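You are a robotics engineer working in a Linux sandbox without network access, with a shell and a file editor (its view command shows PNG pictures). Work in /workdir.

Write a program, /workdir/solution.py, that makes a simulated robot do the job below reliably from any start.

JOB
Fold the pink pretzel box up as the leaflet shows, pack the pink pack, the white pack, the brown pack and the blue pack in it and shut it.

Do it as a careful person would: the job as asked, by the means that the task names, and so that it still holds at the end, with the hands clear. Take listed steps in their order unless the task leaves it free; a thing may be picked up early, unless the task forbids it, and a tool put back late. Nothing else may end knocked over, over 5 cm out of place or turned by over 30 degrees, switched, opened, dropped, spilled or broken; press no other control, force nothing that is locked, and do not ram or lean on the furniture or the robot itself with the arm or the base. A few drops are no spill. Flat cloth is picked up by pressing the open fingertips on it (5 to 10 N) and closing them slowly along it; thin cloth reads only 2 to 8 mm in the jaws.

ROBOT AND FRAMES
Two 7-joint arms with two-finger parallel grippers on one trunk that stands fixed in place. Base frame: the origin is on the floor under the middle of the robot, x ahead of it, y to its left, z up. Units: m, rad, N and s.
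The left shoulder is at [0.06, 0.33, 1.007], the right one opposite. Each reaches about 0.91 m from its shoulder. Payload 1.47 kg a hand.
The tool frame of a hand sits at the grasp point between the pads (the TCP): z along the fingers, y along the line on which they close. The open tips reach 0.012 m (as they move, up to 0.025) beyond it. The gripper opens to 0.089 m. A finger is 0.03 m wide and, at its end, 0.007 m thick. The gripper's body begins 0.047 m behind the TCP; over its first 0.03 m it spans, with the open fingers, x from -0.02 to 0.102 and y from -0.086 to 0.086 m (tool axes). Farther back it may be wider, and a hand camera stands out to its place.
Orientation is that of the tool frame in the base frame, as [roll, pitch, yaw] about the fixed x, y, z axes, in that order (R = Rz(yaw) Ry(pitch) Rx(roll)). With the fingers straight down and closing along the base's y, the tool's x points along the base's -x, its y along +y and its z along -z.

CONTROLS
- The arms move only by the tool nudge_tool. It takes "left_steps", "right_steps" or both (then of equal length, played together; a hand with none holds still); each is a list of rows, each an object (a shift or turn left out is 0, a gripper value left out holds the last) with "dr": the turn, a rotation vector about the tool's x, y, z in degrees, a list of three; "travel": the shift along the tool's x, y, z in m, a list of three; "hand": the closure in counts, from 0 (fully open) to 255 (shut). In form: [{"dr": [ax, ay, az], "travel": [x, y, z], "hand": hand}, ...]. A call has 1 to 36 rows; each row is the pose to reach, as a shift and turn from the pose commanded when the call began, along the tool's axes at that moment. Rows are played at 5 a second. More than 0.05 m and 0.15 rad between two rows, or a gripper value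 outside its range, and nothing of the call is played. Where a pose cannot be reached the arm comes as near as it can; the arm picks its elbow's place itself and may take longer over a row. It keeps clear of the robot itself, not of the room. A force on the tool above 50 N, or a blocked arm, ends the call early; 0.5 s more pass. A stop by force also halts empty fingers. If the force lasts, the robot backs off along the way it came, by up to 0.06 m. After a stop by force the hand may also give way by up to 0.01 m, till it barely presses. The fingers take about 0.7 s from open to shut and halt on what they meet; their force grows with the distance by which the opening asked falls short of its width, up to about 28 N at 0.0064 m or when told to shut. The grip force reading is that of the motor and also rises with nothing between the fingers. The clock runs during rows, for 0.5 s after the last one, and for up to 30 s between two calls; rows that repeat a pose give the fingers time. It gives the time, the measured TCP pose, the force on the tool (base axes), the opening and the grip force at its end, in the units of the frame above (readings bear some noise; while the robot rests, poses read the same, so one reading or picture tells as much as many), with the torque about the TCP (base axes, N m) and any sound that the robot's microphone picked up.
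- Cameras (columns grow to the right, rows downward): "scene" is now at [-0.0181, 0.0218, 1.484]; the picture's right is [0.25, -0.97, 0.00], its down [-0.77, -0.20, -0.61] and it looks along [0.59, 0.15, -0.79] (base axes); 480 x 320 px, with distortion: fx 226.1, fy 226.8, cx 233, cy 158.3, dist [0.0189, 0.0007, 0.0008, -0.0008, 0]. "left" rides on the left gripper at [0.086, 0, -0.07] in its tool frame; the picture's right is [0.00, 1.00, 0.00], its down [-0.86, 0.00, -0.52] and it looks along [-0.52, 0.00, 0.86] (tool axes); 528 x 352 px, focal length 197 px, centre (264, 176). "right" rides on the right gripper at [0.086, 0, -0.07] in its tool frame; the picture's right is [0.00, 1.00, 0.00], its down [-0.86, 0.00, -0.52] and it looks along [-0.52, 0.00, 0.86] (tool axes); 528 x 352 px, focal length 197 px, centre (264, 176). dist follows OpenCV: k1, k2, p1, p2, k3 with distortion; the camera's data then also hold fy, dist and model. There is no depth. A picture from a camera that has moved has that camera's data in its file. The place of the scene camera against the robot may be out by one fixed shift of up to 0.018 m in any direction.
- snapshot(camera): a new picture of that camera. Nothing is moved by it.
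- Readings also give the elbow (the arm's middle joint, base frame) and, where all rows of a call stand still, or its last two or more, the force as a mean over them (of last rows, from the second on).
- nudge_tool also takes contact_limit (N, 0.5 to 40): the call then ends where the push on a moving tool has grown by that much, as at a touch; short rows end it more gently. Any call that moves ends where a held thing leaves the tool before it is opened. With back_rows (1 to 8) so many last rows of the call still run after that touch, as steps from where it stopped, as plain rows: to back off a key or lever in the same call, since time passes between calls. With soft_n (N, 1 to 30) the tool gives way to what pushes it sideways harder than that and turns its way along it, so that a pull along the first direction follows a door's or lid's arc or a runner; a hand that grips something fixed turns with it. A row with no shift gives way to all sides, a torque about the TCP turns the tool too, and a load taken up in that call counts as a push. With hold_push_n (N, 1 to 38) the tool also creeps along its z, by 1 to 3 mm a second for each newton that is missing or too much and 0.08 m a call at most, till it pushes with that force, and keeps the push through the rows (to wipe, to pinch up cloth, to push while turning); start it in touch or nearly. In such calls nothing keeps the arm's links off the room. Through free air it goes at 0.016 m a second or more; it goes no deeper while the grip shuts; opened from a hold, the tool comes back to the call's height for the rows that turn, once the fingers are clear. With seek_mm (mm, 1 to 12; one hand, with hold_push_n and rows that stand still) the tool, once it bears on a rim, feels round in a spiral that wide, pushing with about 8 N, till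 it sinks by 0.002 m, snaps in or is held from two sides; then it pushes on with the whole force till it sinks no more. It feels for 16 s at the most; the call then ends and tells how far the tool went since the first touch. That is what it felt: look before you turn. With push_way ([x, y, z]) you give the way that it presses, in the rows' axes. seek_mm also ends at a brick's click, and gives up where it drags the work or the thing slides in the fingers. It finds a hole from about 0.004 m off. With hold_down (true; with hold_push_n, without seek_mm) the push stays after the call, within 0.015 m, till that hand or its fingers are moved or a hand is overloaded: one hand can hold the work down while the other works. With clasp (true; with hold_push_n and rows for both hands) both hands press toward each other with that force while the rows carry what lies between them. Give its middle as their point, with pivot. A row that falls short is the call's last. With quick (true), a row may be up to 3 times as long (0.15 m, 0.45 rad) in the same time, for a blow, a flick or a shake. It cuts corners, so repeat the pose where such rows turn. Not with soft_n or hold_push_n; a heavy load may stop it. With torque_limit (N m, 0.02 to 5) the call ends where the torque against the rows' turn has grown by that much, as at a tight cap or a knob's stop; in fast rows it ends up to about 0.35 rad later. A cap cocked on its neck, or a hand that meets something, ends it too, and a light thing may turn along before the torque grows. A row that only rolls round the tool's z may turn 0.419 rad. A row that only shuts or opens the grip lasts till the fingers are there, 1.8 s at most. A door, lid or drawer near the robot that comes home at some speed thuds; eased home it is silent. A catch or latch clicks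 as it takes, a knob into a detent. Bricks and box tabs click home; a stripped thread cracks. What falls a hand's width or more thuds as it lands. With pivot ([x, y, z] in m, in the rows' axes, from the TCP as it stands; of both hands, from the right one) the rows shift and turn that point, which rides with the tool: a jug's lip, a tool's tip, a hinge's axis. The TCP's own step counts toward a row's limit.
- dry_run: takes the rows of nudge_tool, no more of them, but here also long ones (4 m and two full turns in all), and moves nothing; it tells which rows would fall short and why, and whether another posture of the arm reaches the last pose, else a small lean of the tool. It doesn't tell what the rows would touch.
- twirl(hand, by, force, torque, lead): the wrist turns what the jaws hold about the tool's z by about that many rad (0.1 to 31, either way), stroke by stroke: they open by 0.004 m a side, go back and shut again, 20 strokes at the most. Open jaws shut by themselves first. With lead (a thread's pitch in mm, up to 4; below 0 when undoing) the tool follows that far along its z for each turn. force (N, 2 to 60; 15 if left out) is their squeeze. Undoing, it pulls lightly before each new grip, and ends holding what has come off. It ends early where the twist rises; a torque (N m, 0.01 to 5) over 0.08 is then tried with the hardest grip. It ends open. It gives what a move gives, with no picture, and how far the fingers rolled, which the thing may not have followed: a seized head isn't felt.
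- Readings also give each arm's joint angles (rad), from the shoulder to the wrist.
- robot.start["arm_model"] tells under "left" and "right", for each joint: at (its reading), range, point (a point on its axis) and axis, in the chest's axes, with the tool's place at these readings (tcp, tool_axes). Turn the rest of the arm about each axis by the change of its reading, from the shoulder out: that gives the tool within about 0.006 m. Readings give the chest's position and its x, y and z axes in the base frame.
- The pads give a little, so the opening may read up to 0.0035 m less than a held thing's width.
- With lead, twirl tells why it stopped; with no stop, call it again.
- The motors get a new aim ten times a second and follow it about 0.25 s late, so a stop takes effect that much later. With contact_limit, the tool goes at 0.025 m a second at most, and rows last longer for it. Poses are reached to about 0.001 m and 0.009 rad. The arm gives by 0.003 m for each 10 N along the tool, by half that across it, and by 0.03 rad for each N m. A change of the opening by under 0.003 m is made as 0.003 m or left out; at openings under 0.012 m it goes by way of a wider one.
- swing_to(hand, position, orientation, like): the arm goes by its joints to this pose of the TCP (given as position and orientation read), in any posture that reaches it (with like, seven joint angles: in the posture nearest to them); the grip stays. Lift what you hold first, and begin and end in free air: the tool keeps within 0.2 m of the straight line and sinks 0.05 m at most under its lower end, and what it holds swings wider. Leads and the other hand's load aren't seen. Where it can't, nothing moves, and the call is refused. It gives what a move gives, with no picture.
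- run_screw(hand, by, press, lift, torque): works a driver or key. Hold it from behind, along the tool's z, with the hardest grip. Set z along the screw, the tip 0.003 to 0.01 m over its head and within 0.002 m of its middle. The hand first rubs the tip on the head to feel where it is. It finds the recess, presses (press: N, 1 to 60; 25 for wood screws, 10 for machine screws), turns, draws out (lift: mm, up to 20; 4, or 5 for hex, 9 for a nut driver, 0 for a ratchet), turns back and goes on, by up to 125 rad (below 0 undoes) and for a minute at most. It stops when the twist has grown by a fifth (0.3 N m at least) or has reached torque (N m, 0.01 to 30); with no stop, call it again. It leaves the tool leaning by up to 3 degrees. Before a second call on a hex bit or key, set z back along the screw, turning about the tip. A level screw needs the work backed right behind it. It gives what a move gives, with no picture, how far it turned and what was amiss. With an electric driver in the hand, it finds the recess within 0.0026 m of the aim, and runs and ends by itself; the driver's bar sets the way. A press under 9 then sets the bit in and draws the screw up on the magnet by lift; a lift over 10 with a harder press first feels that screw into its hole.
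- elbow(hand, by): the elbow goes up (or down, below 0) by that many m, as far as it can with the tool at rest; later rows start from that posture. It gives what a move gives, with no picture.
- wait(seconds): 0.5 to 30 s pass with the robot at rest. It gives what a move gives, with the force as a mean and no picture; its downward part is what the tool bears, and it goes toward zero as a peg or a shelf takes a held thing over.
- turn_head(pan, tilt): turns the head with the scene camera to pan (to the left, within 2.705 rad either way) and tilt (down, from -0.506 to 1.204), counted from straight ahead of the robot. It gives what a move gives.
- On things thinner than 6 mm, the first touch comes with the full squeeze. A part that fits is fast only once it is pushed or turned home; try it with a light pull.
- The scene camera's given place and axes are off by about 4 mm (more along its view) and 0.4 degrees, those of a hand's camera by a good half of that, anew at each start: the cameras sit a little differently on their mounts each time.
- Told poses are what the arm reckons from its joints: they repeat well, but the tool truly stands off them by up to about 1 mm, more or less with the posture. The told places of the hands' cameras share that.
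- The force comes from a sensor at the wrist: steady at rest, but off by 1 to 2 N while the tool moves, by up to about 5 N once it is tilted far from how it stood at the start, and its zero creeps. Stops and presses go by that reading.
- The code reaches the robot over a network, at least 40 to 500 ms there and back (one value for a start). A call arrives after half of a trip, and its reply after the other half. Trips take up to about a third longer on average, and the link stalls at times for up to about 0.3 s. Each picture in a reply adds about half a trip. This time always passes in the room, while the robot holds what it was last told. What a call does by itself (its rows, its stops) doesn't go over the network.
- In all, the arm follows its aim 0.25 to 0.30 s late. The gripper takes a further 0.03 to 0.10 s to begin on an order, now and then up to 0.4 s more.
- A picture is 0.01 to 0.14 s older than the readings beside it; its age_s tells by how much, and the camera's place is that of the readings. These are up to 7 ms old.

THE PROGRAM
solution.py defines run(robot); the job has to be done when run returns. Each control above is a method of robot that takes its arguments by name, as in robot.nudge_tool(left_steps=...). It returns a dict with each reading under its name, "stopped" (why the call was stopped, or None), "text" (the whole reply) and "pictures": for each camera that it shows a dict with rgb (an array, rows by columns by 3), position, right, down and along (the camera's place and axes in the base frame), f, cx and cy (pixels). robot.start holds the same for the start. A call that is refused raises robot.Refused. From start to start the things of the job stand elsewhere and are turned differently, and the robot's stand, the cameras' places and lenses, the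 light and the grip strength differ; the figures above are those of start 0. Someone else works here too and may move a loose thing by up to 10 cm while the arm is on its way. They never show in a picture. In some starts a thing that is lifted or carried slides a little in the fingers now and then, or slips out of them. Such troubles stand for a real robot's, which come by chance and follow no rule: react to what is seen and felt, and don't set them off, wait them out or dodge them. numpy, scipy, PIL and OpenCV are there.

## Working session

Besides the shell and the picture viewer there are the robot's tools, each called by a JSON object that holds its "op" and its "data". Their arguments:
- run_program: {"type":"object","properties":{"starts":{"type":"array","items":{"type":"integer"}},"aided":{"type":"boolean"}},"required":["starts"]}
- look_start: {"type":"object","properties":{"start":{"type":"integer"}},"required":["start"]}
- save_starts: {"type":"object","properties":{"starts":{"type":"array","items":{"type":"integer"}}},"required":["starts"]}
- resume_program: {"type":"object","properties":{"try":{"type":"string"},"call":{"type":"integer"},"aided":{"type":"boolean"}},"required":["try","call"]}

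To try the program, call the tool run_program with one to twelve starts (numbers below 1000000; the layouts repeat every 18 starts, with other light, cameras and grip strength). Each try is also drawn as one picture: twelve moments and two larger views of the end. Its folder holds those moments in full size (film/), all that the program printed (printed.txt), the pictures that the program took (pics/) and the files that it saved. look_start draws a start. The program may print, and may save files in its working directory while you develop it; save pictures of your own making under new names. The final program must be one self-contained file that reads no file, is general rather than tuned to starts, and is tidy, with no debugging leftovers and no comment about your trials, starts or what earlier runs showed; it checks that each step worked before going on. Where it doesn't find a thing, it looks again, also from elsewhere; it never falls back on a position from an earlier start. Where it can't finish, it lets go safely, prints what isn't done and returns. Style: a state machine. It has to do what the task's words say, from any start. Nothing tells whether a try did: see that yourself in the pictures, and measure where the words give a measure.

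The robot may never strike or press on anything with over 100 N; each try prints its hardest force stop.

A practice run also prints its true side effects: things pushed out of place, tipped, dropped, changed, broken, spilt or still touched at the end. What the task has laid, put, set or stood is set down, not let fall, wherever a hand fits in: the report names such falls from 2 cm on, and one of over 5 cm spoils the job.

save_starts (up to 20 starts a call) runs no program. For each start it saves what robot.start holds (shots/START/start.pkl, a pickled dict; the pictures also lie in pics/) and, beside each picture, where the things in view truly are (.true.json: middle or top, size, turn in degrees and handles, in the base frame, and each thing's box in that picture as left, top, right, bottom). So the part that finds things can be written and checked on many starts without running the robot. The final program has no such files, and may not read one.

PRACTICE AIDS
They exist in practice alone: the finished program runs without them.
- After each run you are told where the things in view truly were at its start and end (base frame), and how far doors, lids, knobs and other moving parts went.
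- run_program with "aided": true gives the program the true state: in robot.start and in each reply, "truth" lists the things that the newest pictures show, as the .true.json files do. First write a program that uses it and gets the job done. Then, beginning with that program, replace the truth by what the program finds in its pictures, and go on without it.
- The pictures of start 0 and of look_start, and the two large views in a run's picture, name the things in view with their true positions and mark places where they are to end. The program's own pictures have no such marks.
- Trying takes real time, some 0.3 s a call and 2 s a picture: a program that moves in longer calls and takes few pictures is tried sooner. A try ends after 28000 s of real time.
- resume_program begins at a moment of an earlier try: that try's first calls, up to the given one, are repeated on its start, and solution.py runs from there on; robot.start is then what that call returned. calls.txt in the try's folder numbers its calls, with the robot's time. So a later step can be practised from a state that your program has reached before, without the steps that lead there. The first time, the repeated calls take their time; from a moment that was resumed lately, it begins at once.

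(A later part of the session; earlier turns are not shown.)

View /workdir/tmp/a.png

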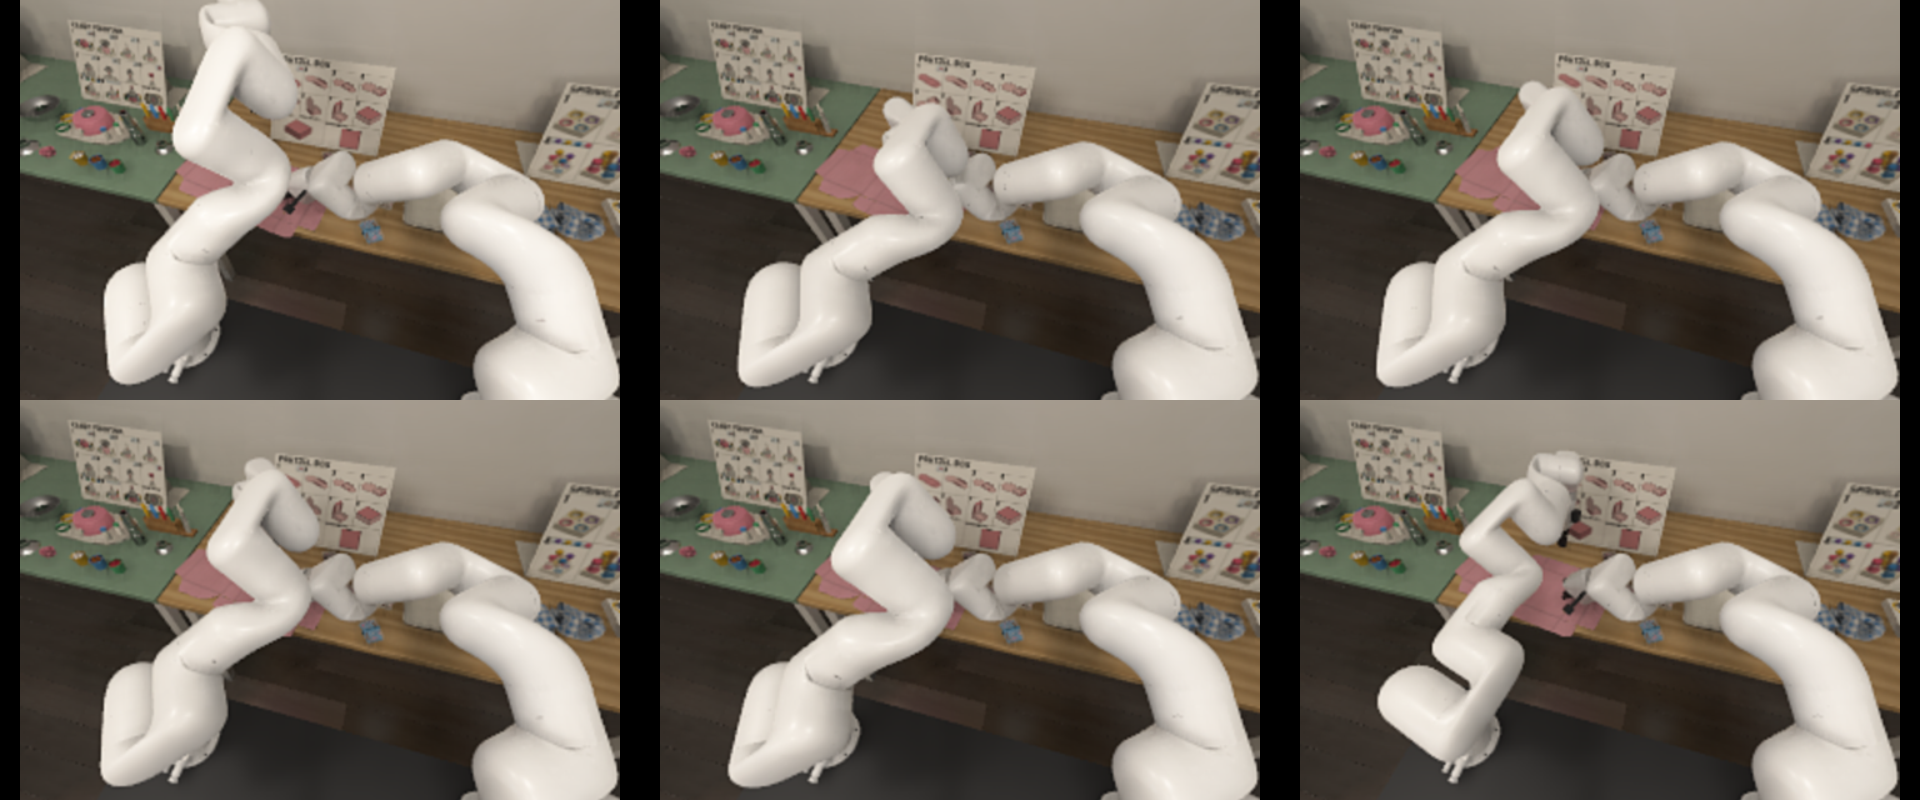

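```bash
cd /workdir; cat > dev/maps.py <<'EOF'
import pickle,numpy as np,cv2
def proj(pic,P):
    P=P-pic['position']; d=P@pic['along']; x=P@pic['right']/d; y=P@pic['down']/d
    if 'dist' in pic:
        k1,k2,p1,p2,k3=pic['dist']; r2=x*x+y*y; g=1+k1*r2+k2*r2*r2+k3*r2**3
        x,y=x*g+2*p1*x*y+p2*(r2+2*x*x),y*g+p1*(r2+2*y*y)+2*p2*x*y
    return x*pic['f']+pic['cx']-.5,y*pic.get('fy',pic['f'])+pic['cy']-.5
if __name__=='__main__':
  tiles=[]
  for s in range(18):
    d=pickle.load(open(f'shots/{s}/start.pkl','rb')); pic=d['pictures']['scene']
    res=0.003
    xs=np.arange(1.1,0.2,-res); ys=np.arange(0.85,-0.6,-res)
    Yg,Xg=np.meshgrid(ys,xs)
    a,b=proj(pic,np.stack([Xg,Yg,0*Xg+0.74],-1))
    im=cv2.remap(pic['rgb'][...,::-1].copy(),a.astype('f4'),b.astype('f4'),cv2.INTER_CUBIC)
    for x in np.arange(0.3,1.1,0.1):
        for y in np.arange(-0.5,0.85,0.1): cv2.circle(im,(int((0.85-y)/res),int((1.1-x)/res)),1 if abs(y)>.01 and abs(x-.5)>.01 else 2,(0,255,255),-1)
    cv2.putText(im,str(s),(5,20),0,.7,(0,255,0),2)
    tiles.append(im)
  tiles+= [0*tiles[0]]*2
  cv2.imwrite('tmp/a.png',np.vstack([np.hstack(tiles[i:i+4]) for i in range(0,20,4)]))
EOF
python3 dev/maps.py
```

```text
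(no output)
```

View /workdir/tmp/a.png

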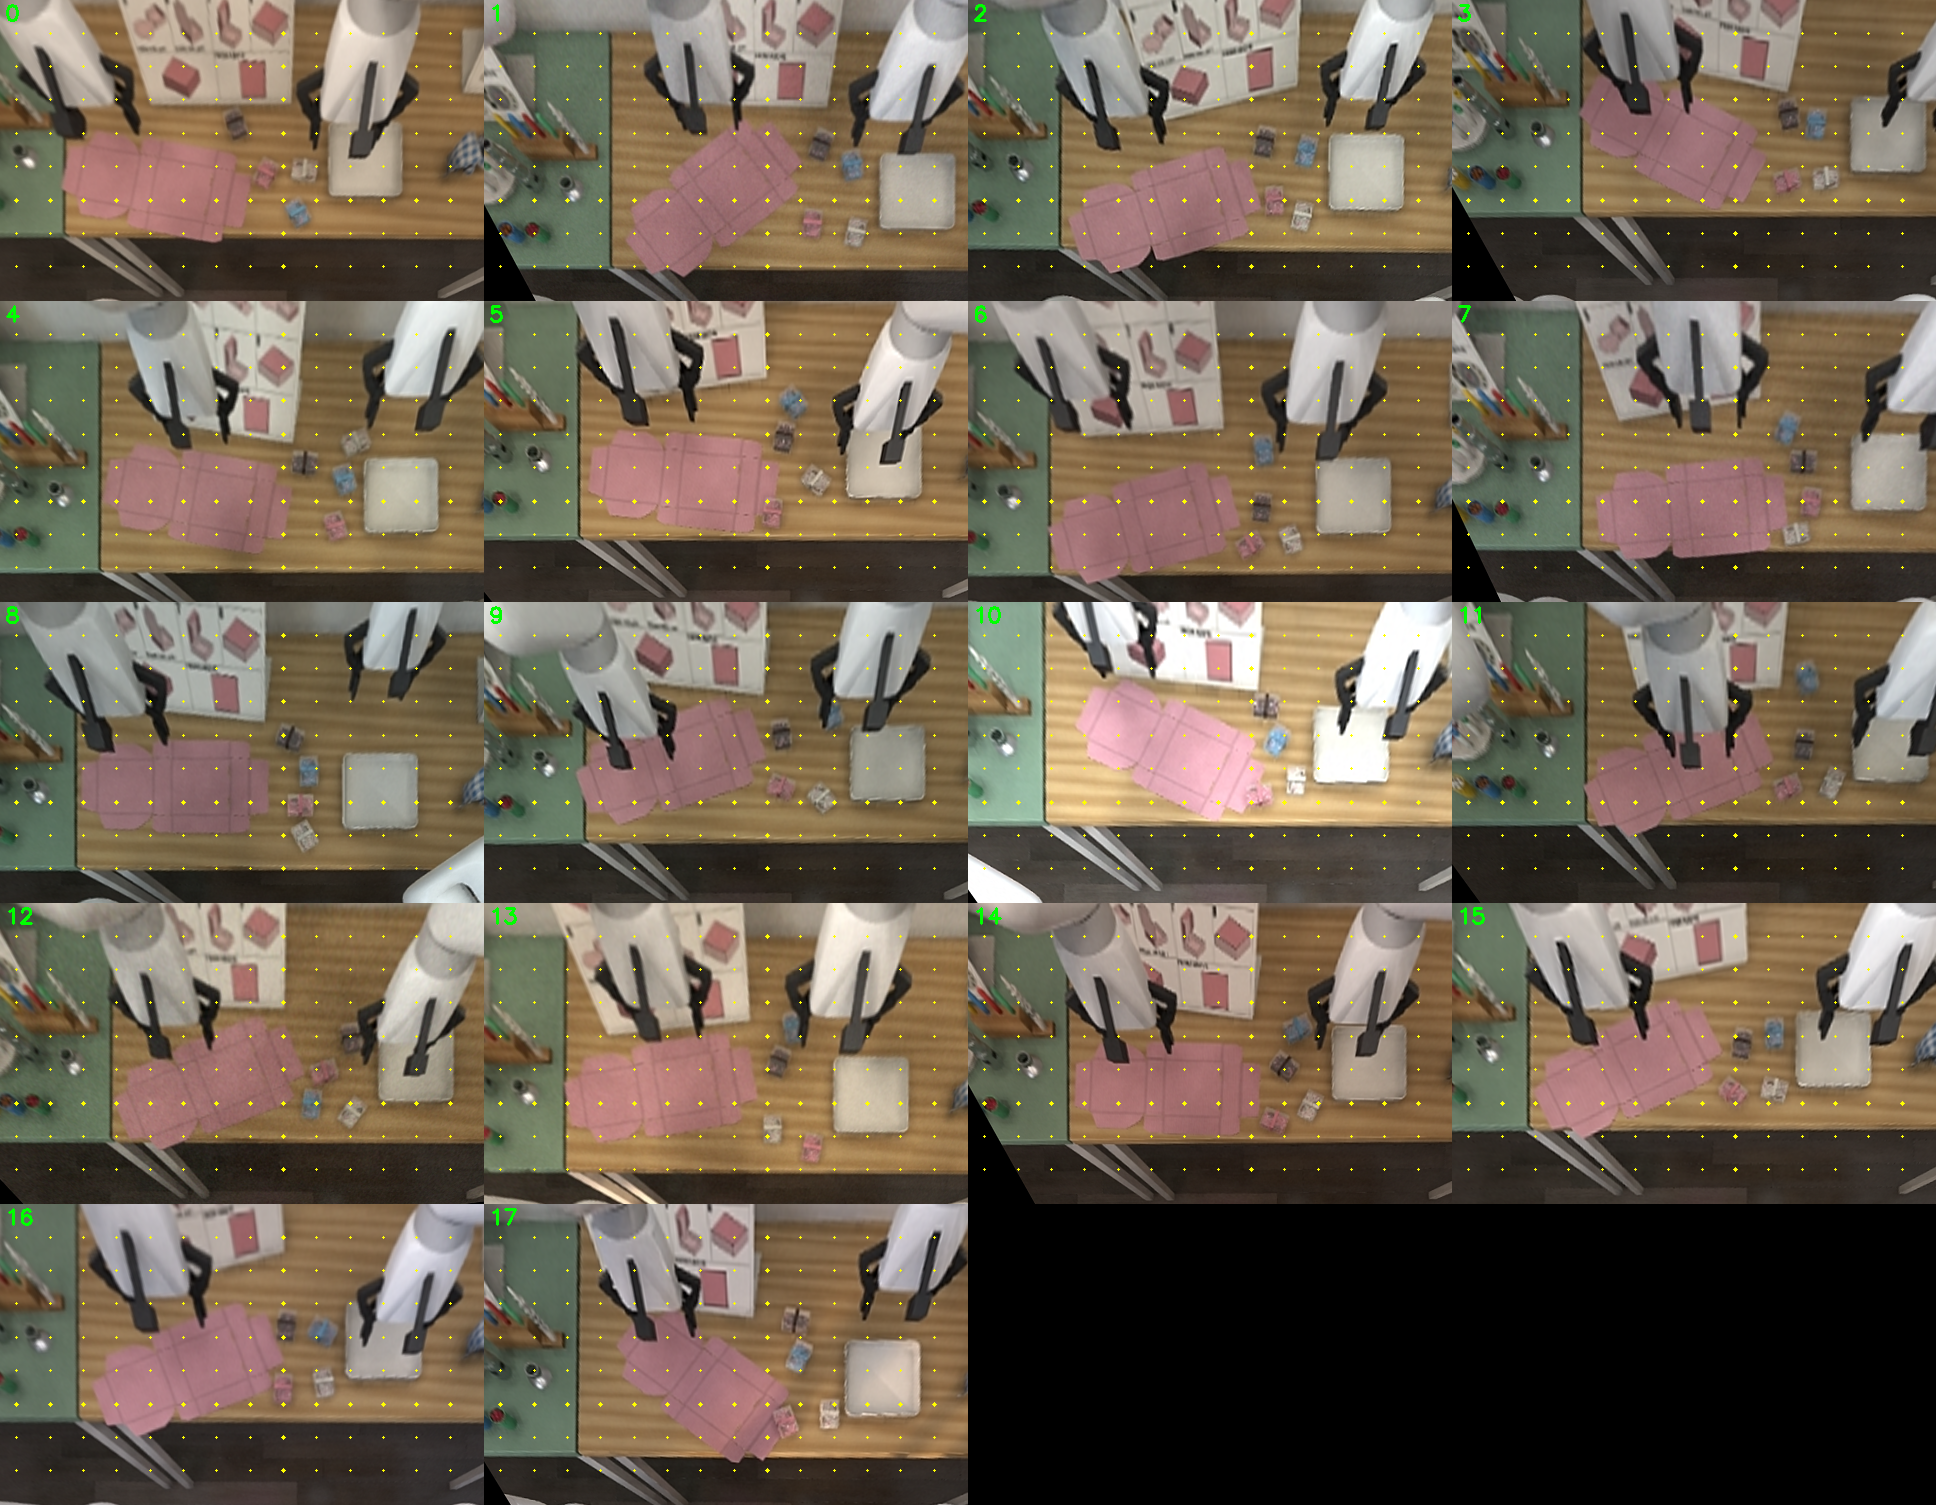

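```bash
cd /workdir; cat > dev/base.py <<'EOF'
import math
import numpy as np
import cv2
from scipy.spatial.transform import Rotation as Rot
from PIL import Image

X, Y, Z = np.eye(3)
DOWN = np.diag([-1.0, 1.0, -1.0])
HANDS = ('left', 'right')

def rot(axis, deg):
    a = np.asarray(axis, float)
    return Rot.from_rotvec(a / np.linalg.norm(a) * math.radians(deg)).as_matrix()

def counts(width):
    return int(round(np.clip(255 * (1 - width / 0.089), 0, 255)))

def hand_axes(cam, lean_u=0.0, lean_v=0.0):
    """camera towards heading cam (deg from +u); wrist leaning towards +u / +v"""
    return rot(X, -lean_v) @ rot(Y, lean_u) @ rot(Z, cam - 180) @ DOWN

class Arm:
    def __init__(s, start, h):
        m = start['arm_model'][h]
        chest = np.array(start['chest position'])
        s.q0 = np.array(m['at']); s.pt = np.array(m['point']) + chest
        s.ax = np.array(m['axis']); s.ax /= np.linalg.norm(s.ax, axis=1)[:, None]
        s.tcp = np.array(m['tcp']) + chest; s.R0 = np.array(m['tool_axes']).T; s.rng = np.array(m['range'])
        s.sign = -1 if h == 'left' else 1
    def fk(s, q):
        Rs = Rot.from_rotvec(s.ax * (q - s.q0)[:, None]).as_matrix()
        R = np.eye(3); t = np.zeros(3); P = np.empty((7, 3)); A = np.empty((7, 3))
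        for i in range(7):
            P[i] = R @ s.pt[i] + t; A[i] = R @ s.ax[i]
            t = t + R @ (s.pt[i] - Rs[i] @ s.pt[i]); R = R @ Rs[i]
        return R @ s.tcp + t, R @ s.R0, P, A
    def ik(s, p, R, q3=0.0):
        az = math.atan2(p[1] - s.pt[0][1], p[0] - s.pt[0][0])
        q = np.array([s.sign * az, 0.3, q3, 1.8, 0.0, 1.0, 0.0])
        Rq = s.fk(q)[1]
        d = Rq.T @ R
        q[6] = s.sign * math.atan2(d[1, 0] - d[0, 1], d[0, 0] + d[1, 1])
        free = [0, 1, 3, 4, 5, 6]
        for _ in range(60):
            t, Rq, P, A = s.fk(q)
            e = np.r_[p - t, 0.3 * Rot.from_matrix(R @ Rq.T).as_rotvec()]
            if np.linalg.norm(e) < 2e-4:
                break
            J = np.vstack([np.cross(A, t - P).T, 0.3 * A.T])[:, free]
            dq = np.linalg.solve(J.T @ J + 4e-4 * np.eye(6), J.T @ e)
            q[free] += dq / max(1, np.abs(dq).max() / 0.4)
        q[6] = (q[6] + math.pi) % (2 * math.pi) - math.pi
        return q, np.linalg.norm(e)

class Bot:
    def __init__(s, robot):
        s.r = robot
        s.last = robot.start
        s.cmd = {h: s.pose(h) for h in HANDS}
        s.arm = {h: Arm(robot.start, h) for h in HANDS} if 'arm_model' in robot.start else None
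    def pose(s, h):
        return np.array(s.last[h + '_position']), Rot.from_euler('xyz', s.last[h + '_orientation']).as_matrix()
    def force(s, h):
        return np.array(s.last[h + '_wrist_force'])
    def interp(s, h, wps, step, turn):
        p, R = s.cmd[h]
        out = []
        for w in wps:
            p1 = np.array(w[0], float) if w[0] is not None else p
            R1 = w[1] if w[1] is not None else R
            g = w[2] if len(w) > 2 else None
            rv = Rot.from_matrix(R.T @ R1).as_rotvec()
            n = max(1, int(math.ceil(max(np.linalg.norm(p1 - p) / step, np.linalg.norm(rv) / turn))))
            for i in range(1, n + 1):
                out.append((p + (p1 - p) * i / n, R @ Rot.from_rotvec(rv * i / n).as_matrix(), g))
            p, R = p1, R1
        return out
    def rows(s, h, poses):
        p0, R0 = s.cmd[h]
        rows = []
        for p, R, g in poses:
            row = {'travel': (R0.T @ (p - p0)).tolist(), 'dr': np.degrees(Rot.from_matrix(R0.T @ R).as_rotvec()).tolist()}
            if g is not None:
                row['hand'] = counts(g)
            rows.append(row)
        return rows
    def go(s, left=None, right=None, step=0.04, turn=0.13, way=None, **kw):
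        P = {h: s.interp(h, w, step, turn) for h, w in (('left', left), ('right', right)) if w}
        n = max(len(v) for v in P.values())
        for h in P:
            P[h] += [P[h][-1]] * (n - len(P[h]))
        for i in range(0, n, 36):
            args = {h + '_steps': s.rows(h, P[h][i:i + 36]) for h in P}
            if way is not None:
                kw['push_way'] = (s.cmd[next(iter(P))][1].T @ way).tolist()
            s.last = s.r.nudge_tool(**args, **kw)
            extra = s.last['text'].split('head pan, tilt')[-1].split('\n')[1:]
            if extra: print('   >>', ' | '.join(extra)[:260])
            for h in P:
                p, R = P[h][i:i + 36][-1][:2]
                pm, Rm = s.pose(h)
                off = np.linalg.norm(pm - p); tw = np.linalg.norm(Rot.from_matrix(R.T @ Rm).as_rotvec())
                if s.last['stopped'] or 'hold_push_n' in kw:
                    p = pm
                    if tw > 0.04: R = Rm
                elif off > 0.004 + np.linalg.norm(s.force(h)) * 0.0004 or tw > 0.05:
                    print('   RESYNC', h, (pm - p).round(4), round(tw, 3), s.last[h + '_joint angles'])
                    p, R = pm, Rm
                s.cmd[h] = (p, R)
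            if s.last['stopped']:
                break
        return s.last
    def swing(s, h, p, R, q3=0.0):
        q, err = s.arm[h].ik(np.asarray(p), R, q3)
        s.last = s.r.swing_to(hand=h, position=list(map(float, p)), orientation=Rot.from_matrix(R).as_euler('xyz').tolist(), like=q.tolist())
        s.cmd[h] = (np.asarray(p, float), R)
        print('   swing', h, q.round(2), round(err, 4), s.last[h + '_joint angles'], (s.pose(h)[0] - p).round(4))
    def snap(s, cam, name=None):
        r = s.r.snapshot(camera=cam)
        s.last = r
        pic = r['pictures'][cam]
        if name:
            Image.fromarray(np.asarray(pic['rgb'], np.uint8)).save(name + '.png')
        return pic

def truth(r, show=True):
    T = {t['name'].replace('pink pretzel box ', ''): t for t in r.get('truth', [])}
    if show:
        b = T.get('pink pretzel box')
        print('  T', b and (b['centre'], b['yaw'], b['tilt']), {n: t['now'] for n, t in T.items() if 'now' in t and abs(t['now']) > 0.5})
    return T

class Frame:
    def __init__(s, c, yaw):
        s.c = np.array([c[0], c[1], 0.74]); s.R = rot(Z, yaw)
    def p(s, u, v, z):
        return s.c + s.R @ np.array([u, v, z])
    def inv(s, p):
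        return s.R.T @ (np.asarray(p) - s.c)
np.set_printoptions(suppress=True)
EOF
cat > dev/t1.py <<'EOF'
def run(robot):
    b = Bot(robot)
    F = Frame((0.465,0.055), 5.46)
    Rh = F.R @ hand_axes(180,0,-40)
    tip = F.p(0.0,-0.045,0.008)
    b.swing('left', F.p(0.15,0.04,0.2), F.R@hand_axes(90))
    r=b.go(left=[(None,None,0)], right=[(tip - Rh[:,2]*0.025+Z*0.1, Rh, 0),(tip - Rh[:,2]*0.025, Rh, 0)])
    r=b.go(right=[(None,None)]*8, hold_push_n=15, hold_down=True, way=-Z)
    b.snap('scene')
    F = Frame((0.4655,0.056), 5.46)
    def L(u,z,t):
        R = F.R @ hand_axes(90,t)
        off = R[:,2]*0.0238 - F.R@rot(Y,t)@X*0.0066
        return (F.p(u,0.04,z)-off, R, 0)
    def meas():
        p,R=b.pose('left')
        return F.inv(p+R[:,2]*0.0238+R[:,1]*0.0066*(1 if (F.R.T@R[:,1])[0]<0 else -1))
    def rep(tag):
        r=b.last
        print(tag, (meas()*1000).round(1), (F.R.T@(np.array(r['left_wrist_force']))).round(1),end='')
        return truth(r)
    def arc(rr,a,t): return L(0.0835+rr*math.cos(math.radians(a)),0.0002+rr*math.sin(math.radians(a)),t)
    t0=-32
    r=b.go(left=[L(0.145,0.03,t0),L(0.143,0.003,t0)])
    r=b.go(left=[(None,None)]*8, hold_push_n=2, way=-Z); rep('down')
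    b.go(left=[arc(0.055,0,t0)]*2)
    b.go(left=[(None,None)]*4, hold_push_n=8, way=-F.R@X); rep('edge')
    u0=meas()[0]-0.0835
    b.go(left=[arc(u0,a,t0) for a in np.linspace(2,30,12)], hold_push_n=8, way=-F.R@rot(Y,-15)@X); rep('up')
    b.go(left=[arc(0.06,28,t0),arc(0.08,28,-10)]); T=rep('off')
    for amax in (45,70,90,110,130,150):
        a0=T['right side']['now']
        if a0<4: break
        b.go(left=[L(0.15,0.04,0),L(0.145,0.002,0)])
        if a0<30:
            b.go(left=[L(0.0835+0.052*math.cos(math.radians(a)),max(0.002,0.054*math.sin(math.radians(a))-0.008),-10) for a in np.arange(a0,amax+1,3)]+[(None,None)]*4); rep(f'push {amax}')
            b.go(left=[L(0.15,0.04,0)]); T=rep('off')
            continue
        b.go(left=[L(0.145,0.012,0)]+[L(0.0835+(0.054*math.cos(math.radians(a)) if a<90 else 0.042*math.cos(math.radians(a))),0.054*math.sin(math.radians(a))-0.012 if a<90 else 0.042*math.sin(math.radians(a)),0) for a in np.arange(a0,amax+1,5)]+[(None,None)]*4); rep(f'push {amax}')
        b.go(left=[arc(0.042,a,0) for a in np.arange(amax,60,-10)]+[L(0.14,0.04,0)]+[(None,None)]*3); T=rep('off')
    b.last=robot.wait(seconds=20); rep('later')
    # tip support function
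    out=[]
    for cam,t in ((90,0),(90,-15),(90,-45),(90,-60),(0,-10),(0,-20),(0,-35),(0,-50),(0,-65)):
        R=F.R@hand_axes(cam,t)
        p=F.p(0.13,0.3,0.025+0.016)-R[:,2]*0.0
        b.go(left=[(b.cmd['left'][0]*[1,1,0]+Z*0.86,None),(p+Z*0.06,R),(F.p(0.16,0.3,0.013)-R[:,2]*0.0238+Z*0.004,R)])
        b.go(left=[(None,None)]*10, hold_push_n=3, way=-Z)
        out.append((cam,t,round(1000*(b.pose('left')[0][2]-0.74),1)))
    print(out)
EOF
cat dev/base.py dev/t1.py > solution.py
```

```text
(no output)
```

{"op": "run_program", "data": {"starts": [7], "aided": true}}

```text
start 7: the program ran to its end; ended at 150 s after 50 calls; force stops 2, the hardest at 85 N; side effects: wb box is still touched; picture: runs/010_start7/film.png
truly, at the start (base frame, m): pink pretzel box middle [0.465, 0.055, 0.741], turned 6.0 degrees; pink pack middle [0.476, -0.217, 0.75], turned -96.0 degrees; pink pretzel box inside top [0.465, 0.056, 0.742], turned 6.0 degrees; white pack middle [0.384, -0.176, 0.75], turned 12.0 degrees; brown pack middle [0.593, -0.194, 0.75], turned 177.0 degrees; blue pack middle [0.692, -0.148, 0.75], turned -115.0 degrees; pink pretzel box left side middle [0.355, 0.044, 0.741], turned to -0.0 degrees (shut 90.0, open 0.0); pink pretzel box left front ear middle [0.366, -0.069, 0.741], turned to 0.0 degrees (shut 90.0, open 0.0); pink pretzel box left back ear middle [0.344, 0.157, 0.741], turned to 0.0 degrees (shut 90.0, open 0.0); pink pretzel box front wall middle [0.476, -0.059, 0.741], turned to -0.0 degrees (shut 90.0, open 0.0); pink pretzel box back wall middle [0.454, 0.168, 0.741], turned to -0.0 degrees (shut 90.0, open 0.0); pink pretzel box wall top middle [0.479, -0.088, 0.741], turned to -0.0 degrees (shut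 90.0, open 0.0); pink pretzel box inner wall middle [0.481, -0.117, 0.741], turned to -0.0 degrees (shut 90.0, open 0.0); pink pretzel box right side middle [0.575, 0.065, 0.741], turned to 0.0 degrees (shut 90.0, open 0.0); pink pretzel box right front ear middle [0.586, -0.048, 0.741], turned to -0.0 degrees (shut 90.0, open 0.0); pink pretzel box right back ear middle [0.564, 0.178, 0.741], turned to 0.0 degrees (shut 90.0, open 0.0)
truly, at the end (base frame, m): pink pretzel box middle [0.46, 0.06, 0.741], turned 8.0 degrees; pink pack middle [0.476, -0.217, 0.75], turned -96.0 degrees; pink pretzel box inside top [0.46, 0.061, 0.742], turned 8.0 degrees; white pack middle [0.381, -0.177, 0.75], turned 14.0 degrees; brown pack middle [0.593, -0.194, 0.75], turned 177.0 degrees; blue pack middle [0.692, -0.148, 0.75], turned -115.0 degrees; pink pretzel box front wall middle [0.476, -0.053, 0.741], turned to 0.0 degrees (shut 90.0, open 0.0); pink pretzel box wall top middle [0.48, -0.082, 0.741], turned to -0.0 degrees (shut 90.0, open 0.0); pink pretzel box right lid wing middle [0.529, 0.3, 0.741], turned to 0.0 degrees (shut 90.0, open 0.0); pink pretzel box inner wall middle [0.484, -0.111, 0.741], turned to -0.0 degrees (shut 90.0, open 0.0); pink pretzel box right front ear middle [0.585, -0.037, 0.746], turned to -0.0 degrees (shut 90.0, open 0.0); pink pretzel box left front ear middle [0.367, -0.068, 0.741], turned to 0.0 degrees (shut 90.0, open 0.0); pink pretzel box right side middle [0.569, 0.075, 0.746], turned to 11.4 degrees (shut 90.0, open 0.0); pink pretzel box left side middle [0.351, 0.045, 0.741], turned to 0.0 degrees (shut 90.0, open 0.0); pink pretzel box lid flap middle [0.414, 0.388, 0.741], turned to 0.0 degrees (shut 90.0, open 0.0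); pink pretzel box lid middle [0.429, 0.283, 0.741], turned to -0.0 degrees (shut 90.0, open 0.0)
truly, parts that move: pink pretzel box left side turns from 90 (shut) to 0 (open) degrees: -0 at the start, -0 to -0 on the way, 0 at the end; pink pretzel box left front ear turns from 90 (shut) to 0 (open) degrees: 0 at the start, 0 to 0 on the way, 0 at the end; pink pretzel box left back ear turns from 90 (shut) to 0 (open) degrees: 0 at the start, 0 to 0 on the way, 0 at the end; pink pretzel box front wall turns from 90 (shut) to 0 (open) degrees: -0 at the start, -0 to -0 on the way, 0 at the end; pink pretzel box back wall turns from 90 (shut) to 0 (open) degrees: -0 at the start, -0 to -0 on the way, 0 at the end; pink pretzel box wall top turns from 90 (shut) to 0 (open) degrees: -0 at the start, -0 to -0 on the way, -0 at the end; pink pretzel box inner wall turns from 90 (shut) to 0 (open) degrees: -0 at the start, -0 to -0 on the way, -0 at the end; pink pretzel box right side turns from 90 (shut) to 0 (open) degrees: 0 at the start, 0 to 30.1 on the way, 11.4 at the end
> stops so far: 2, the hardest at 85 N
push 90 [84.4 39.3 47.7] [-0.   0.7  0.8]  T ([0.456, 0.054, 0.741], 7.0, 0) {'right side': 11.5}
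   >> stops so far: 2, the hardest at 85 N
off [150.1  39.7  39.7] [-0.1  0.8  0.2]  T ([0.456, 0.055, 0.741], 7.0, 0) {'right side': 11.5}
   >> stops so far: 2, the hardest at 85 N
   >> stops so far: 2, the hardest at 85 N
   >> stops so far: 2, the hardest at 85 N
push 110 [66.2 39.9 45. ] [0.1 0.6 0.8]  T ([0.456, 0.055, 0.741], 7.0, 0) {'right side': 11.5}
   >> stops so far: 2, the hardest at 85 N
off [150.2  40.1  39.2] [-0.3  0.4  0.3]  T ([0.456, 0.055, 0.741], 7.0, 0) {'right side': 11.5}
   >> stops so far: 2, the hardest at 85 N
   >> stops so far: 2, the hardest at 85 N
   >> stops so far: 2, the hardest at 85 N
push 130 [51.2 39.8 36.5] [-0.1  0.3  0.8]  T ([0.456, 0.055, 0.741], 7.0, 0) {'right side': 11.5}
   >> stops so far: 2, the hardest at 85 N
off [149.8  38.9  40.1] [ 0.2 -0.2  0.7]  T ([0.456, 0.055, 0.741], 7.0, 0) {'right side': 11.5}
   >> stops so far: 2, the hardest at 85 N
   >> stops so far: 2, the hardest at 85 N
   >> stops so far: 2, the hardest at 85 N
push 150 [38.9 39.5 22.4] [0.1 0.8 1. ]  T ([0.456, 0.056, 0.741], 7.0, 0) {'right side': 11.5}
   >> stops so far: 2, the hardest at 85 N
off [150.2  39.9  39.9] [-0.2 -0.1  0.6]  T ([0.456, 0.056, 0.741], 8.0, 0) {'right side': 11.5}
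later [150.   40.4  39.7] [0.  0.1 0.8]  T ([0.456, 0.056, 0.741], 8.0, 0) {'right side': 11.5}
   >> stops so far: 2, the hardest at 85 N
   >> stops so far: 2, the hardest at 85 N
   >> stops so far: 2, the hardest at 85 N
   >> stops so far: 2, the hardest at 85 N
   >> stops so far: 2, the hardest at 85 N
   >> stops so far: 2, the hardest at 85 N
   >> stops so far: 2, the hardest at 85 N
   >> stops so far: 2, the hardest at 85 N
   >> stops so far: 2, the hardest at 85 N
   >> stops so far: 2, the hardest at 85 N
   >> stops so far: 2, the hardest at 85 N
   >> stops so far: 2, the hardest at 85 N
   >> stops so far: 2, the hardest at 85 N
   >> stops so far: 2, the hardest at 85 N
   >> stops so far: 2, the hardest at 85 N
   >> stops so far: 2, the hardest at 85 N
   >> stops so far: 2, the hardest at 85 N
   >> stops so far: 2, the hardest at 85 N
[(90, 0, np.float64(33.3)), (90, -15, np.float64(29.1)), (90, -45, np.float64(23.7)), (90, -60, np.float64(25.6)), (0, -10, np.float64(30.3)), (0, -20, np.float64(29.7)), (0, -35, np.float64(28.7)), (0, -50, np.float64(27.5)), (0, -65, np.float64(24.5))]
```

```bash
cd /workdir; grep -v "stops so far: 2, the hardest at 85 N$" runs/010_start7/printed.txt | head -30 | cut -c1-330
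```

```text
   swing left [ 0.38  0.44  0.    1.54 -0.    1.17  2.05] 0.0002 [0.394, 0.435, -0.016, 1.541, 0.007, 1.161, 2.04] [ 0.0003 -0.0003  0.    ]
down [143.2  39.7  -0.4] [-0.3  0.   2.4]  T ([0.465, 0.056, 0.741], 6.0, 0) {}
edge [136.3  41.6  -0.2] [6.3 0.4 0.7]  T ([0.465, 0.056, 0.741], 6.0, 0) {}
up [127.6  41.9  26.6] [7.1 3.1 1.9]  T ([0.464, 0.056, 0.741], 6.0, 0) {'right side': 30.1}
   RESYNC left [-0.0042 -0.0033 -0.0008] 0.004 [0.421, 0.534, -0.019, 1.862, -0.134, 0.592, 2.178]
off [149.7  37.1  36.9] [-0.3  0.2  0.5]  T ([0.464, 0.056, 0.741], 6.0, 0) {'right side': 9.2}
   >> stops so far: 1, the hardest at 85 N | stopped in row 3 (left hand): the force on the tool passed its limit at 85 N (the readings are from after the stop); the commanded pose is now the measured one
   >> stops so far: 1, the hardest at 85 N
push 45 [119.9  40.4  30.6] [-0.  -0.3  0.2]  T ([0.457, 0.054, 0.741], 7.0, 0) {'right side': 11.2}
   >> stops so far: 1, the hardest at 85 N
off [150.2  40.   39.6] [-0.1  0.2  0.9]  T ([0.457, 0.054, 0.741], 7.0, 0) {'right side': 11.2}
   >> stops so far: 2, the hardest at 85 N | stopped in row 2 (left hand): the force on the tool passed its limit at 50 N (the readings are from after the stop); the commanded pose is now the measured one
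push 70 [103.1  39.7  43. ] [0.1 0.5 0. ]  T ([0.455, 0.054, 0.741], 7.0, 0) {'right side': 11.4}
off [149.5  39.3  40.2] [-0.3 -0.3  0.6]  T ([0.455, 0.054, 0.741], 7.0, 0) {'right side': 11.4}
push 90 [84.4 39.3 47.7] [-0.   0.7  0.8]  T ([0.456, 0.054, 0.741], 7.0, 0) {'right side': 11.5}
off [150.1  39.7  39.7] [-0.1  0.8  0.2]  T ([0.456, 0.055, 0.741], 7.0, 0) {'right side': 11.5}
push 110 [66.2 39.9 45. ] [0.1 0.6 0.8]  T ([0.456, 0.055, 0.741], 7.0, 0) {'right side': 11.5}
off [150.2  40.1  39.2] [-0.3  0.4  0.3]  T ([0.456, 0.055, 0.741], 7.0, 0) {'right side': 11.5}
push 130 [51.2 39.8 36.5] [-0.1  0.3  0.8]  T ([0.456, 0.055, 0.741], 7.0, 0) {'right side': 11.5}
off [149.8  38.9  40.1] [ 0.2 -0.2  0.7]  T ([0.456, 0.055, 0.741], 7.0, 0) {'right side': 11.5}
push 150 [38.9 39.5 22.4] [0.1 0.8 1. ]  T ([0.456, 0.056, 0.741], 7.0, 0) {'right side': 11.5}
off [150.2  39.9  39.9] [-0.2 -0.1  0.6]  T ([0.456, 0.056, 0.741], 8.0, 0) {'right side': 11.5}
later [150.   40.4  39.7] [0.  0.1 0.8]  T ([0.456, 0.056, 0.741], 8.0, 0) {'right side': 11.5}
[(90, 0, np.float64(33.3)), (90, -15, np.float64(29.1)), (90, -45, np.float64(23.7)), (90, -60, np.float64(25.6)), (0, -10, np.float64(30.3)), (0, -20, np.float64(29.7)), (0, -35, np.float64(28.7)), (0, -50, np.float64(27.5)), (0, -65, np.float64(24.5))]
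```

```bash
cd /workdir
sed -i "s/extra = s.last\['text'\].split('head pan, tilt')\[-1\].split('\\\\n')\[1:\]/extra = [l for l in s.last['text'].split('head pan, tilt')[-1].split('\\\\n')[1:] if 'stops so far' not in l]/" dev/base.py; grep -n "extra =" dev/base.py
cat > dev/t1.py <<'EOF'
def run(robot):
    b = Bot(robot)
    F = Frame((0.465,0.055), 5.46)
    Rh = F.R @ hand_axes(180,0,-40)
    tip = F.p(-0.02,-0.045,0.008)
    b.swing('left', F.p(0.15,0.04,0.2), F.R@hand_axes(90))
    r=b.go(left=[(None,None,0)], right=[(tip - Rh[:,2]*0.025+Z*0.1, Rh, 0),(tip - Rh[:,2]*0.025+Z*0.02, Rh, 0)])
    r=b.go(right=[(tip - Rh[:,2]*0.025, Rh, 0)],step=0.006)
    r=b.go(right=[(None,None)]*8, hold_push_n=15, hold_down=True, way=-Z)
    b.snap('scene')
    F = Frame((0.4655,0.056), 5.46)
    def L(u,z,t):
        R = F.R @ hand_axes(90,t)
        off = R[:,2]*0.0238 - F.R@rot(Y,t)@X*0.0066
        return (F.p(u,0.04,z)-off, R, 0)
    def meas():
        p,R=b.pose('left')
        return F.inv(p+R[:,2]*0.0238+R[:,1]*0.0066*(1 if (F.R.T@R[:,1])[0]<0 else -1))
    def rep(tag):
        r=b.last
        print(tag, (meas()*1000).round(1), (F.R.T@(np.array(r['left_wrist_force']))).round(1),end='')
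        return truth(r)
    def arc(rr,a,t): return L(0.0835+rr*math.cos(math.radians(a)),0.0002+rr*math.sin(math.radians(a)),t)
    def sync(): b.cmd['left']=b.pose('left')
    t0=-32
    r=b.go(left=[L(0.145,0.025,t0)]); b.go(left=[L(0.143,0.003,t0)],step=0.006)
    r=b.go(left=[(None,None)]*8, hold_push_n=2, way=-Z); rep('down')
    b.go(left=[arc(0.055,0,t0)]*2)
    b.go(left=[(None,None)]*4, hold_push_n=7, way=-F.R@X); rep('edge')
    u0=meas()[0]-0.0835
    b.go(left=[arc(u0,a,min(t0,-a-5)) for a in np.linspace(2,40,14)], hold_push_n=7, way=-F.R@rot(Y,-20)@X); rep('up')
    b.go(left=[arc(0.062,36,-45),arc(0.08,28,-10)]); sync(); T=rep('off')
    def path(a):
        a_=math.radians(a)
        if a<90: return L(0.0835+0.0525*math.cos(a_),max(0.003,0.054*math.sin(a_)-0.009),0)
        return L(0.0835+0.045*math.cos(a_),0.045*math.sin(a_),0)
    for amax in (70,90,110,130,150):
        a0=T['right side']['now']
        if a0<4: break
        p=path(min(a0,90))
        b.go(left=[L(0.15,0.05,0)]); b.go(left=[(p[0]+F.R@X*0.012,p[1])],step=0.008)
        b.go(left=[path(a) for a in np.linspace(a0,amax,int((amax-a0)/5)+1)]+[(None,None)]*4); rep(f'push {amax}')
        b.go(left=[path(a) for a in np.arange(amax,70,-10)]+[L(0.15,0.045,0)]+[(None,None)]*3); T=rep('off')
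    b.last=robot.wait(seconds=20); rep('later')
    out=[]
    for cam,t in ((90,0),(90,-15),(90,-45),(90,-60),(0,-10),(0,-20),(0,-35),(0,-50),(0,-65)):
        R=F.R@hand_axes(cam,t)
        p=F.p(0.16,0.26,0.008+0.012*abs(math.sin(math.radians(t))))-R[:,2]*0.0238
        b.go(left=[(b.cmd['left'][0]+Z*0.05,None),(p+Z*0.06,R),(p+Z*0.015,R)])
        b.go(left=[(p,R)],step=0.005)
        b.go(left=[(None,None)]*20, hold_push_n=3, way=-Z)
        out.append((cam,t,float(round(1000*(b.pose('left')[0][2]-0.74),1)),b.force('left')[2].item()))
    print(out)
EOF
cat dev/base.py dev/t1.py > solution.py
```

```text
97:            extra = [l for l in s.last['text'].split('head pan, tilt')[-1].split('\n')[1:] if 'stops so far' not in l]
```

{"op": "run_program", "data": {"starts": [7], "aided": true}}

```text
start 7: the program ran to its end; ended at 167 s after 60 calls; force stops 0; side effects: wb box is still touched; picture: runs/011_start7/film.png
truly, at the start (base frame, m): pink pretzel box middle [0.465, 0.055, 0.741], turned 6.0 degrees; pink pack middle [0.476, -0.217, 0.75], turned -96.0 degrees; pink pretzel box inside top [0.465, 0.056, 0.742], turned 6.0 degrees; white pack middle [0.384, -0.176, 0.75], turned 12.0 degrees; brown pack middle [0.593, -0.194, 0.75], turned 177.0 degrees; blue pack middle [0.692, -0.148, 0.75], turned -115.0 degrees; pink pretzel box left side middle [0.355, 0.044, 0.741], turned to -0.0 degrees (shut 90.0, open 0.0); pink pretzel box left front ear middle [0.366, -0.069, 0.741], turned to 0.0 degrees (shut 90.0, open 0.0); pink pretzel box left back ear middle [0.344, 0.157, 0.741], turned to 0.0 degrees (shut 90.0, open 0.0); pink pretzel box front wall middle [0.476, -0.059, 0.741], turned to -0.0 degrees (shut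 90.0, open 0.0); pink pretzel box back wall middle [0.454, 0.168, 0.741], turned to -0.0 degrees (shut 90.0, open 0.0); pink pretzel box wall top middle [0.479, -0.088, 0.741], turned to -0.0 degrees (shut 90.0, open 0.0); pink pretzel box inner wall middle [0.481, -0.117, 0.741], turned to -0.0 degrees (shut 90.0, open 0.0); pink pretzel box right side middle [0.575, 0.065, 0.741], turned to 0.0 degrees (shut 90.0, open 0.0); pink pretzel box right front ear middle [0.586, -0.048, 0.741], turned to -0.0 degrees (shut 90.0, open 0.0); pink pretzel box right back ear middle [0.564, 0.178, 0.741], turned to 0.0 degrees (shut 90.0, open 0.0)
truly, at the end (base frame, m): pink pretzel box middle [0.465, 0.057, 0.741], turned 6.0 degrees; pink pack middle [0.476, -0.217, 0.75], turned -96.0 degrees; pink pretzel box inside top [0.464, 0.058, 0.742], turned 6.0 degrees; white pack middle [0.384, -0.176, 0.75], turned 12.0 degrees; brown pack middle [0.593, -0.194, 0.75], turned 177.0 degrees; blue pack middle [0.692, -0.148, 0.75], turned -115.0 degrees; pink pretzel box right lid wing middle [0.54, 0.295, 0.741], turned to 0.0 degrees (shut 90.0, open 0.0); pink pretzel box front wall middle [0.477, -0.057, 0.741], turned to 0.0 degrees (shut 90.0, open 0.0); pink pretzel box wall top middle [0.481, -0.086, 0.741], turned to -0.0 degrees (shut 90.0, open 0.0); pink pretzel box left front ear middle [0.368, -0.069, 0.741], turned to 0.0 degrees (shut 90.0, open 0.0); pink pretzel box left side middle [0.355, 0.044, 0.741], turned to 0.0 degrees (shut 90.0, open 0.0); pink pretzel box inner wall middle [0.484, -0.115, 0.741], turned to -0.0 degrees (shut 90.0, open 0.0); pink pretzel box right front ear middle [0.566, -0.047, 0.767], turned to -1.4 degrees (shut 90.0, open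 0.0); pink pretzel box right side middle [0.553, 0.067, 0.768], turned to 78.8 degrees (shut 90.0, open 0.0); pink pretzel box lid middle [0.439, 0.28, 0.741], turned to -0.0 degrees (shut 90.0, open 0.0); pink pretzel box right back ear middle [0.541, 0.18, 0.767], turned to -1.4 degrees (shut 90.0, open 0.0)
truly, parts that move: pink pretzel box left side turns from 90 (shut) to 0 (open) degrees: -0 at the start, -0 to -0 on the way, 0 at the end; pink pretzel box left front ear turns from 90 (shut) to 0 (open) degrees: 0 at the start, 0 to 0 on the way, 0 at the end; pink pretzel box left back ear turns from 90 (shut) to 0 (open) degrees: 0 at the start, 0 to 0 on the way, 0 at the end; pink pretzel box front wall turns from 90 (shut) to 0 (open) degrees: -0 at the start, -0 to -0 on the way, 0 at the end; pink pretzel box back wall turns from 90 (shut) to 0 (open) degrees: -0 at the start, -0 to -0 on the way, 0 at the end; pink pretzel box wall top turns from 90 (shut) to 0 (open) degrees: -0 at the start, -0 to -0 on the way, -0 at the end; pink pretzel box inner wall turns from 90 (shut) to 0 (open) degrees: -0 at the start, -0 to -0 on the way, -0 at the end; pink pretzel box right side turns from 90 (shut) to 0 (open) degrees: 0 at the start, 0 to 145.1 on the way, 78.8 at the end
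   swing left [ 0.38  0.44  0.    1.54 -0.    1.17  2.05] 0.0002 [0.4, 0.435, -0.023, 1.543, 0.014, 1.161, 2.039] [ 0.0002  0.     -0.0003]
down [142.8  39.5  -0.5] [ 0.1 -0.2  2.3]  T ([0.465, 0.056, 0.741], 6.0, 0) {}
edge [136.8  42.1   0.6] [5.1 0.1 0.8]  T ([0.465, 0.056, 0.741], 6.0, 0) {'right side': 1.0}
up [116.2  38.4  31.3] [-0.7 -0.7  0.4]  T ([0.464, 0.056, 0.741], 6.0, 0) {'right side': 7.7}
off [154.8  39.7  38.6] [-0.1 -0.2  0.5]  T ([0.464, 0.056, 0.741], 6.0, 0) {'right side': 7.7}
push 70 [103.8  40.1  44.1] [3.4 1.  3.3]  T ([0.464, 0.056, 0.741], 6.0, 0) {'right side': 65.7}
off [149.7  40.3  44.3] [-0.3  0.2  0.5]  T ([0.464, 0.056, 0.741], 6.0, 0) {'right side': 31.3}
push 90 [84.  39.7 44. ] [ 1.5  0.1 -0.1]  T ([0.464, 0.056, 0.741], 6.0, 0) {'right side': 95.4}
off [150.   40.4  44.3] [-0.3  0.5  0.5]  T ([0.464, 0.056, 0.741], 6.0, 0) {'right side': 48.7}
push 110 [68.4 39.7 41.9] [0.6 0.4 1.6]  T ([0.464, 0.056, 0.741], 6.0, 0) {'right side': 113.0}
off [150.1  40.4  44.4] [-0.1  0.6  0.6]  T ([0.464, 0.056, 0.741], 6.0, 0) {'right side': 58.6}
push 130 [55.  39.4 34.3] [0.4 0.5 1.8]  T ([0.464, 0.056, 0.741], 6.0, 0) {'right side': 130.2}
off [150.   40.6  44.4] [-0.4  0.1  0.6]  T ([0.464, 0.056, 0.741], 6.0, 0) {'right side': 68.9}
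push 150 [46.6 39.1 25.1] [1.6 1.2 5.9]  T ([0.464, 0.056, 0.741], 6.0, 0) {'right side': 145.1, 'right back ear': -14.2, 'right front ear': -14.2}
off [149.5  40.   44.5] [-0.5  0.1  0.7]  T ([0.464, 0.056, 0.741], 6.0, 0) {'right side': 78.8, 'right back ear': -1.4, 'right front ear': -1.4}
later [149.5  40.   44.5] [-0.4  0.   0.9]  T ([0.464, 0.057, 0.741], 6.0, 0) {'right side': 78.8, 'right back ear': -1.4, 'right front ear': -1.4}
[(90, 0, 24.5, 3.3), (90, -15, 24.9, 3.0), (90, -45, 21.1, 3.5), (90, -60, 26.9, 3.4), (0, -10, 26.7, 3.0), (0, -20, 28.3, 2.9), (0, -35, 29.0, 3.2), (0, -50, 27.2, 3.3), (0, -65, 24.0, 2.8)]
```

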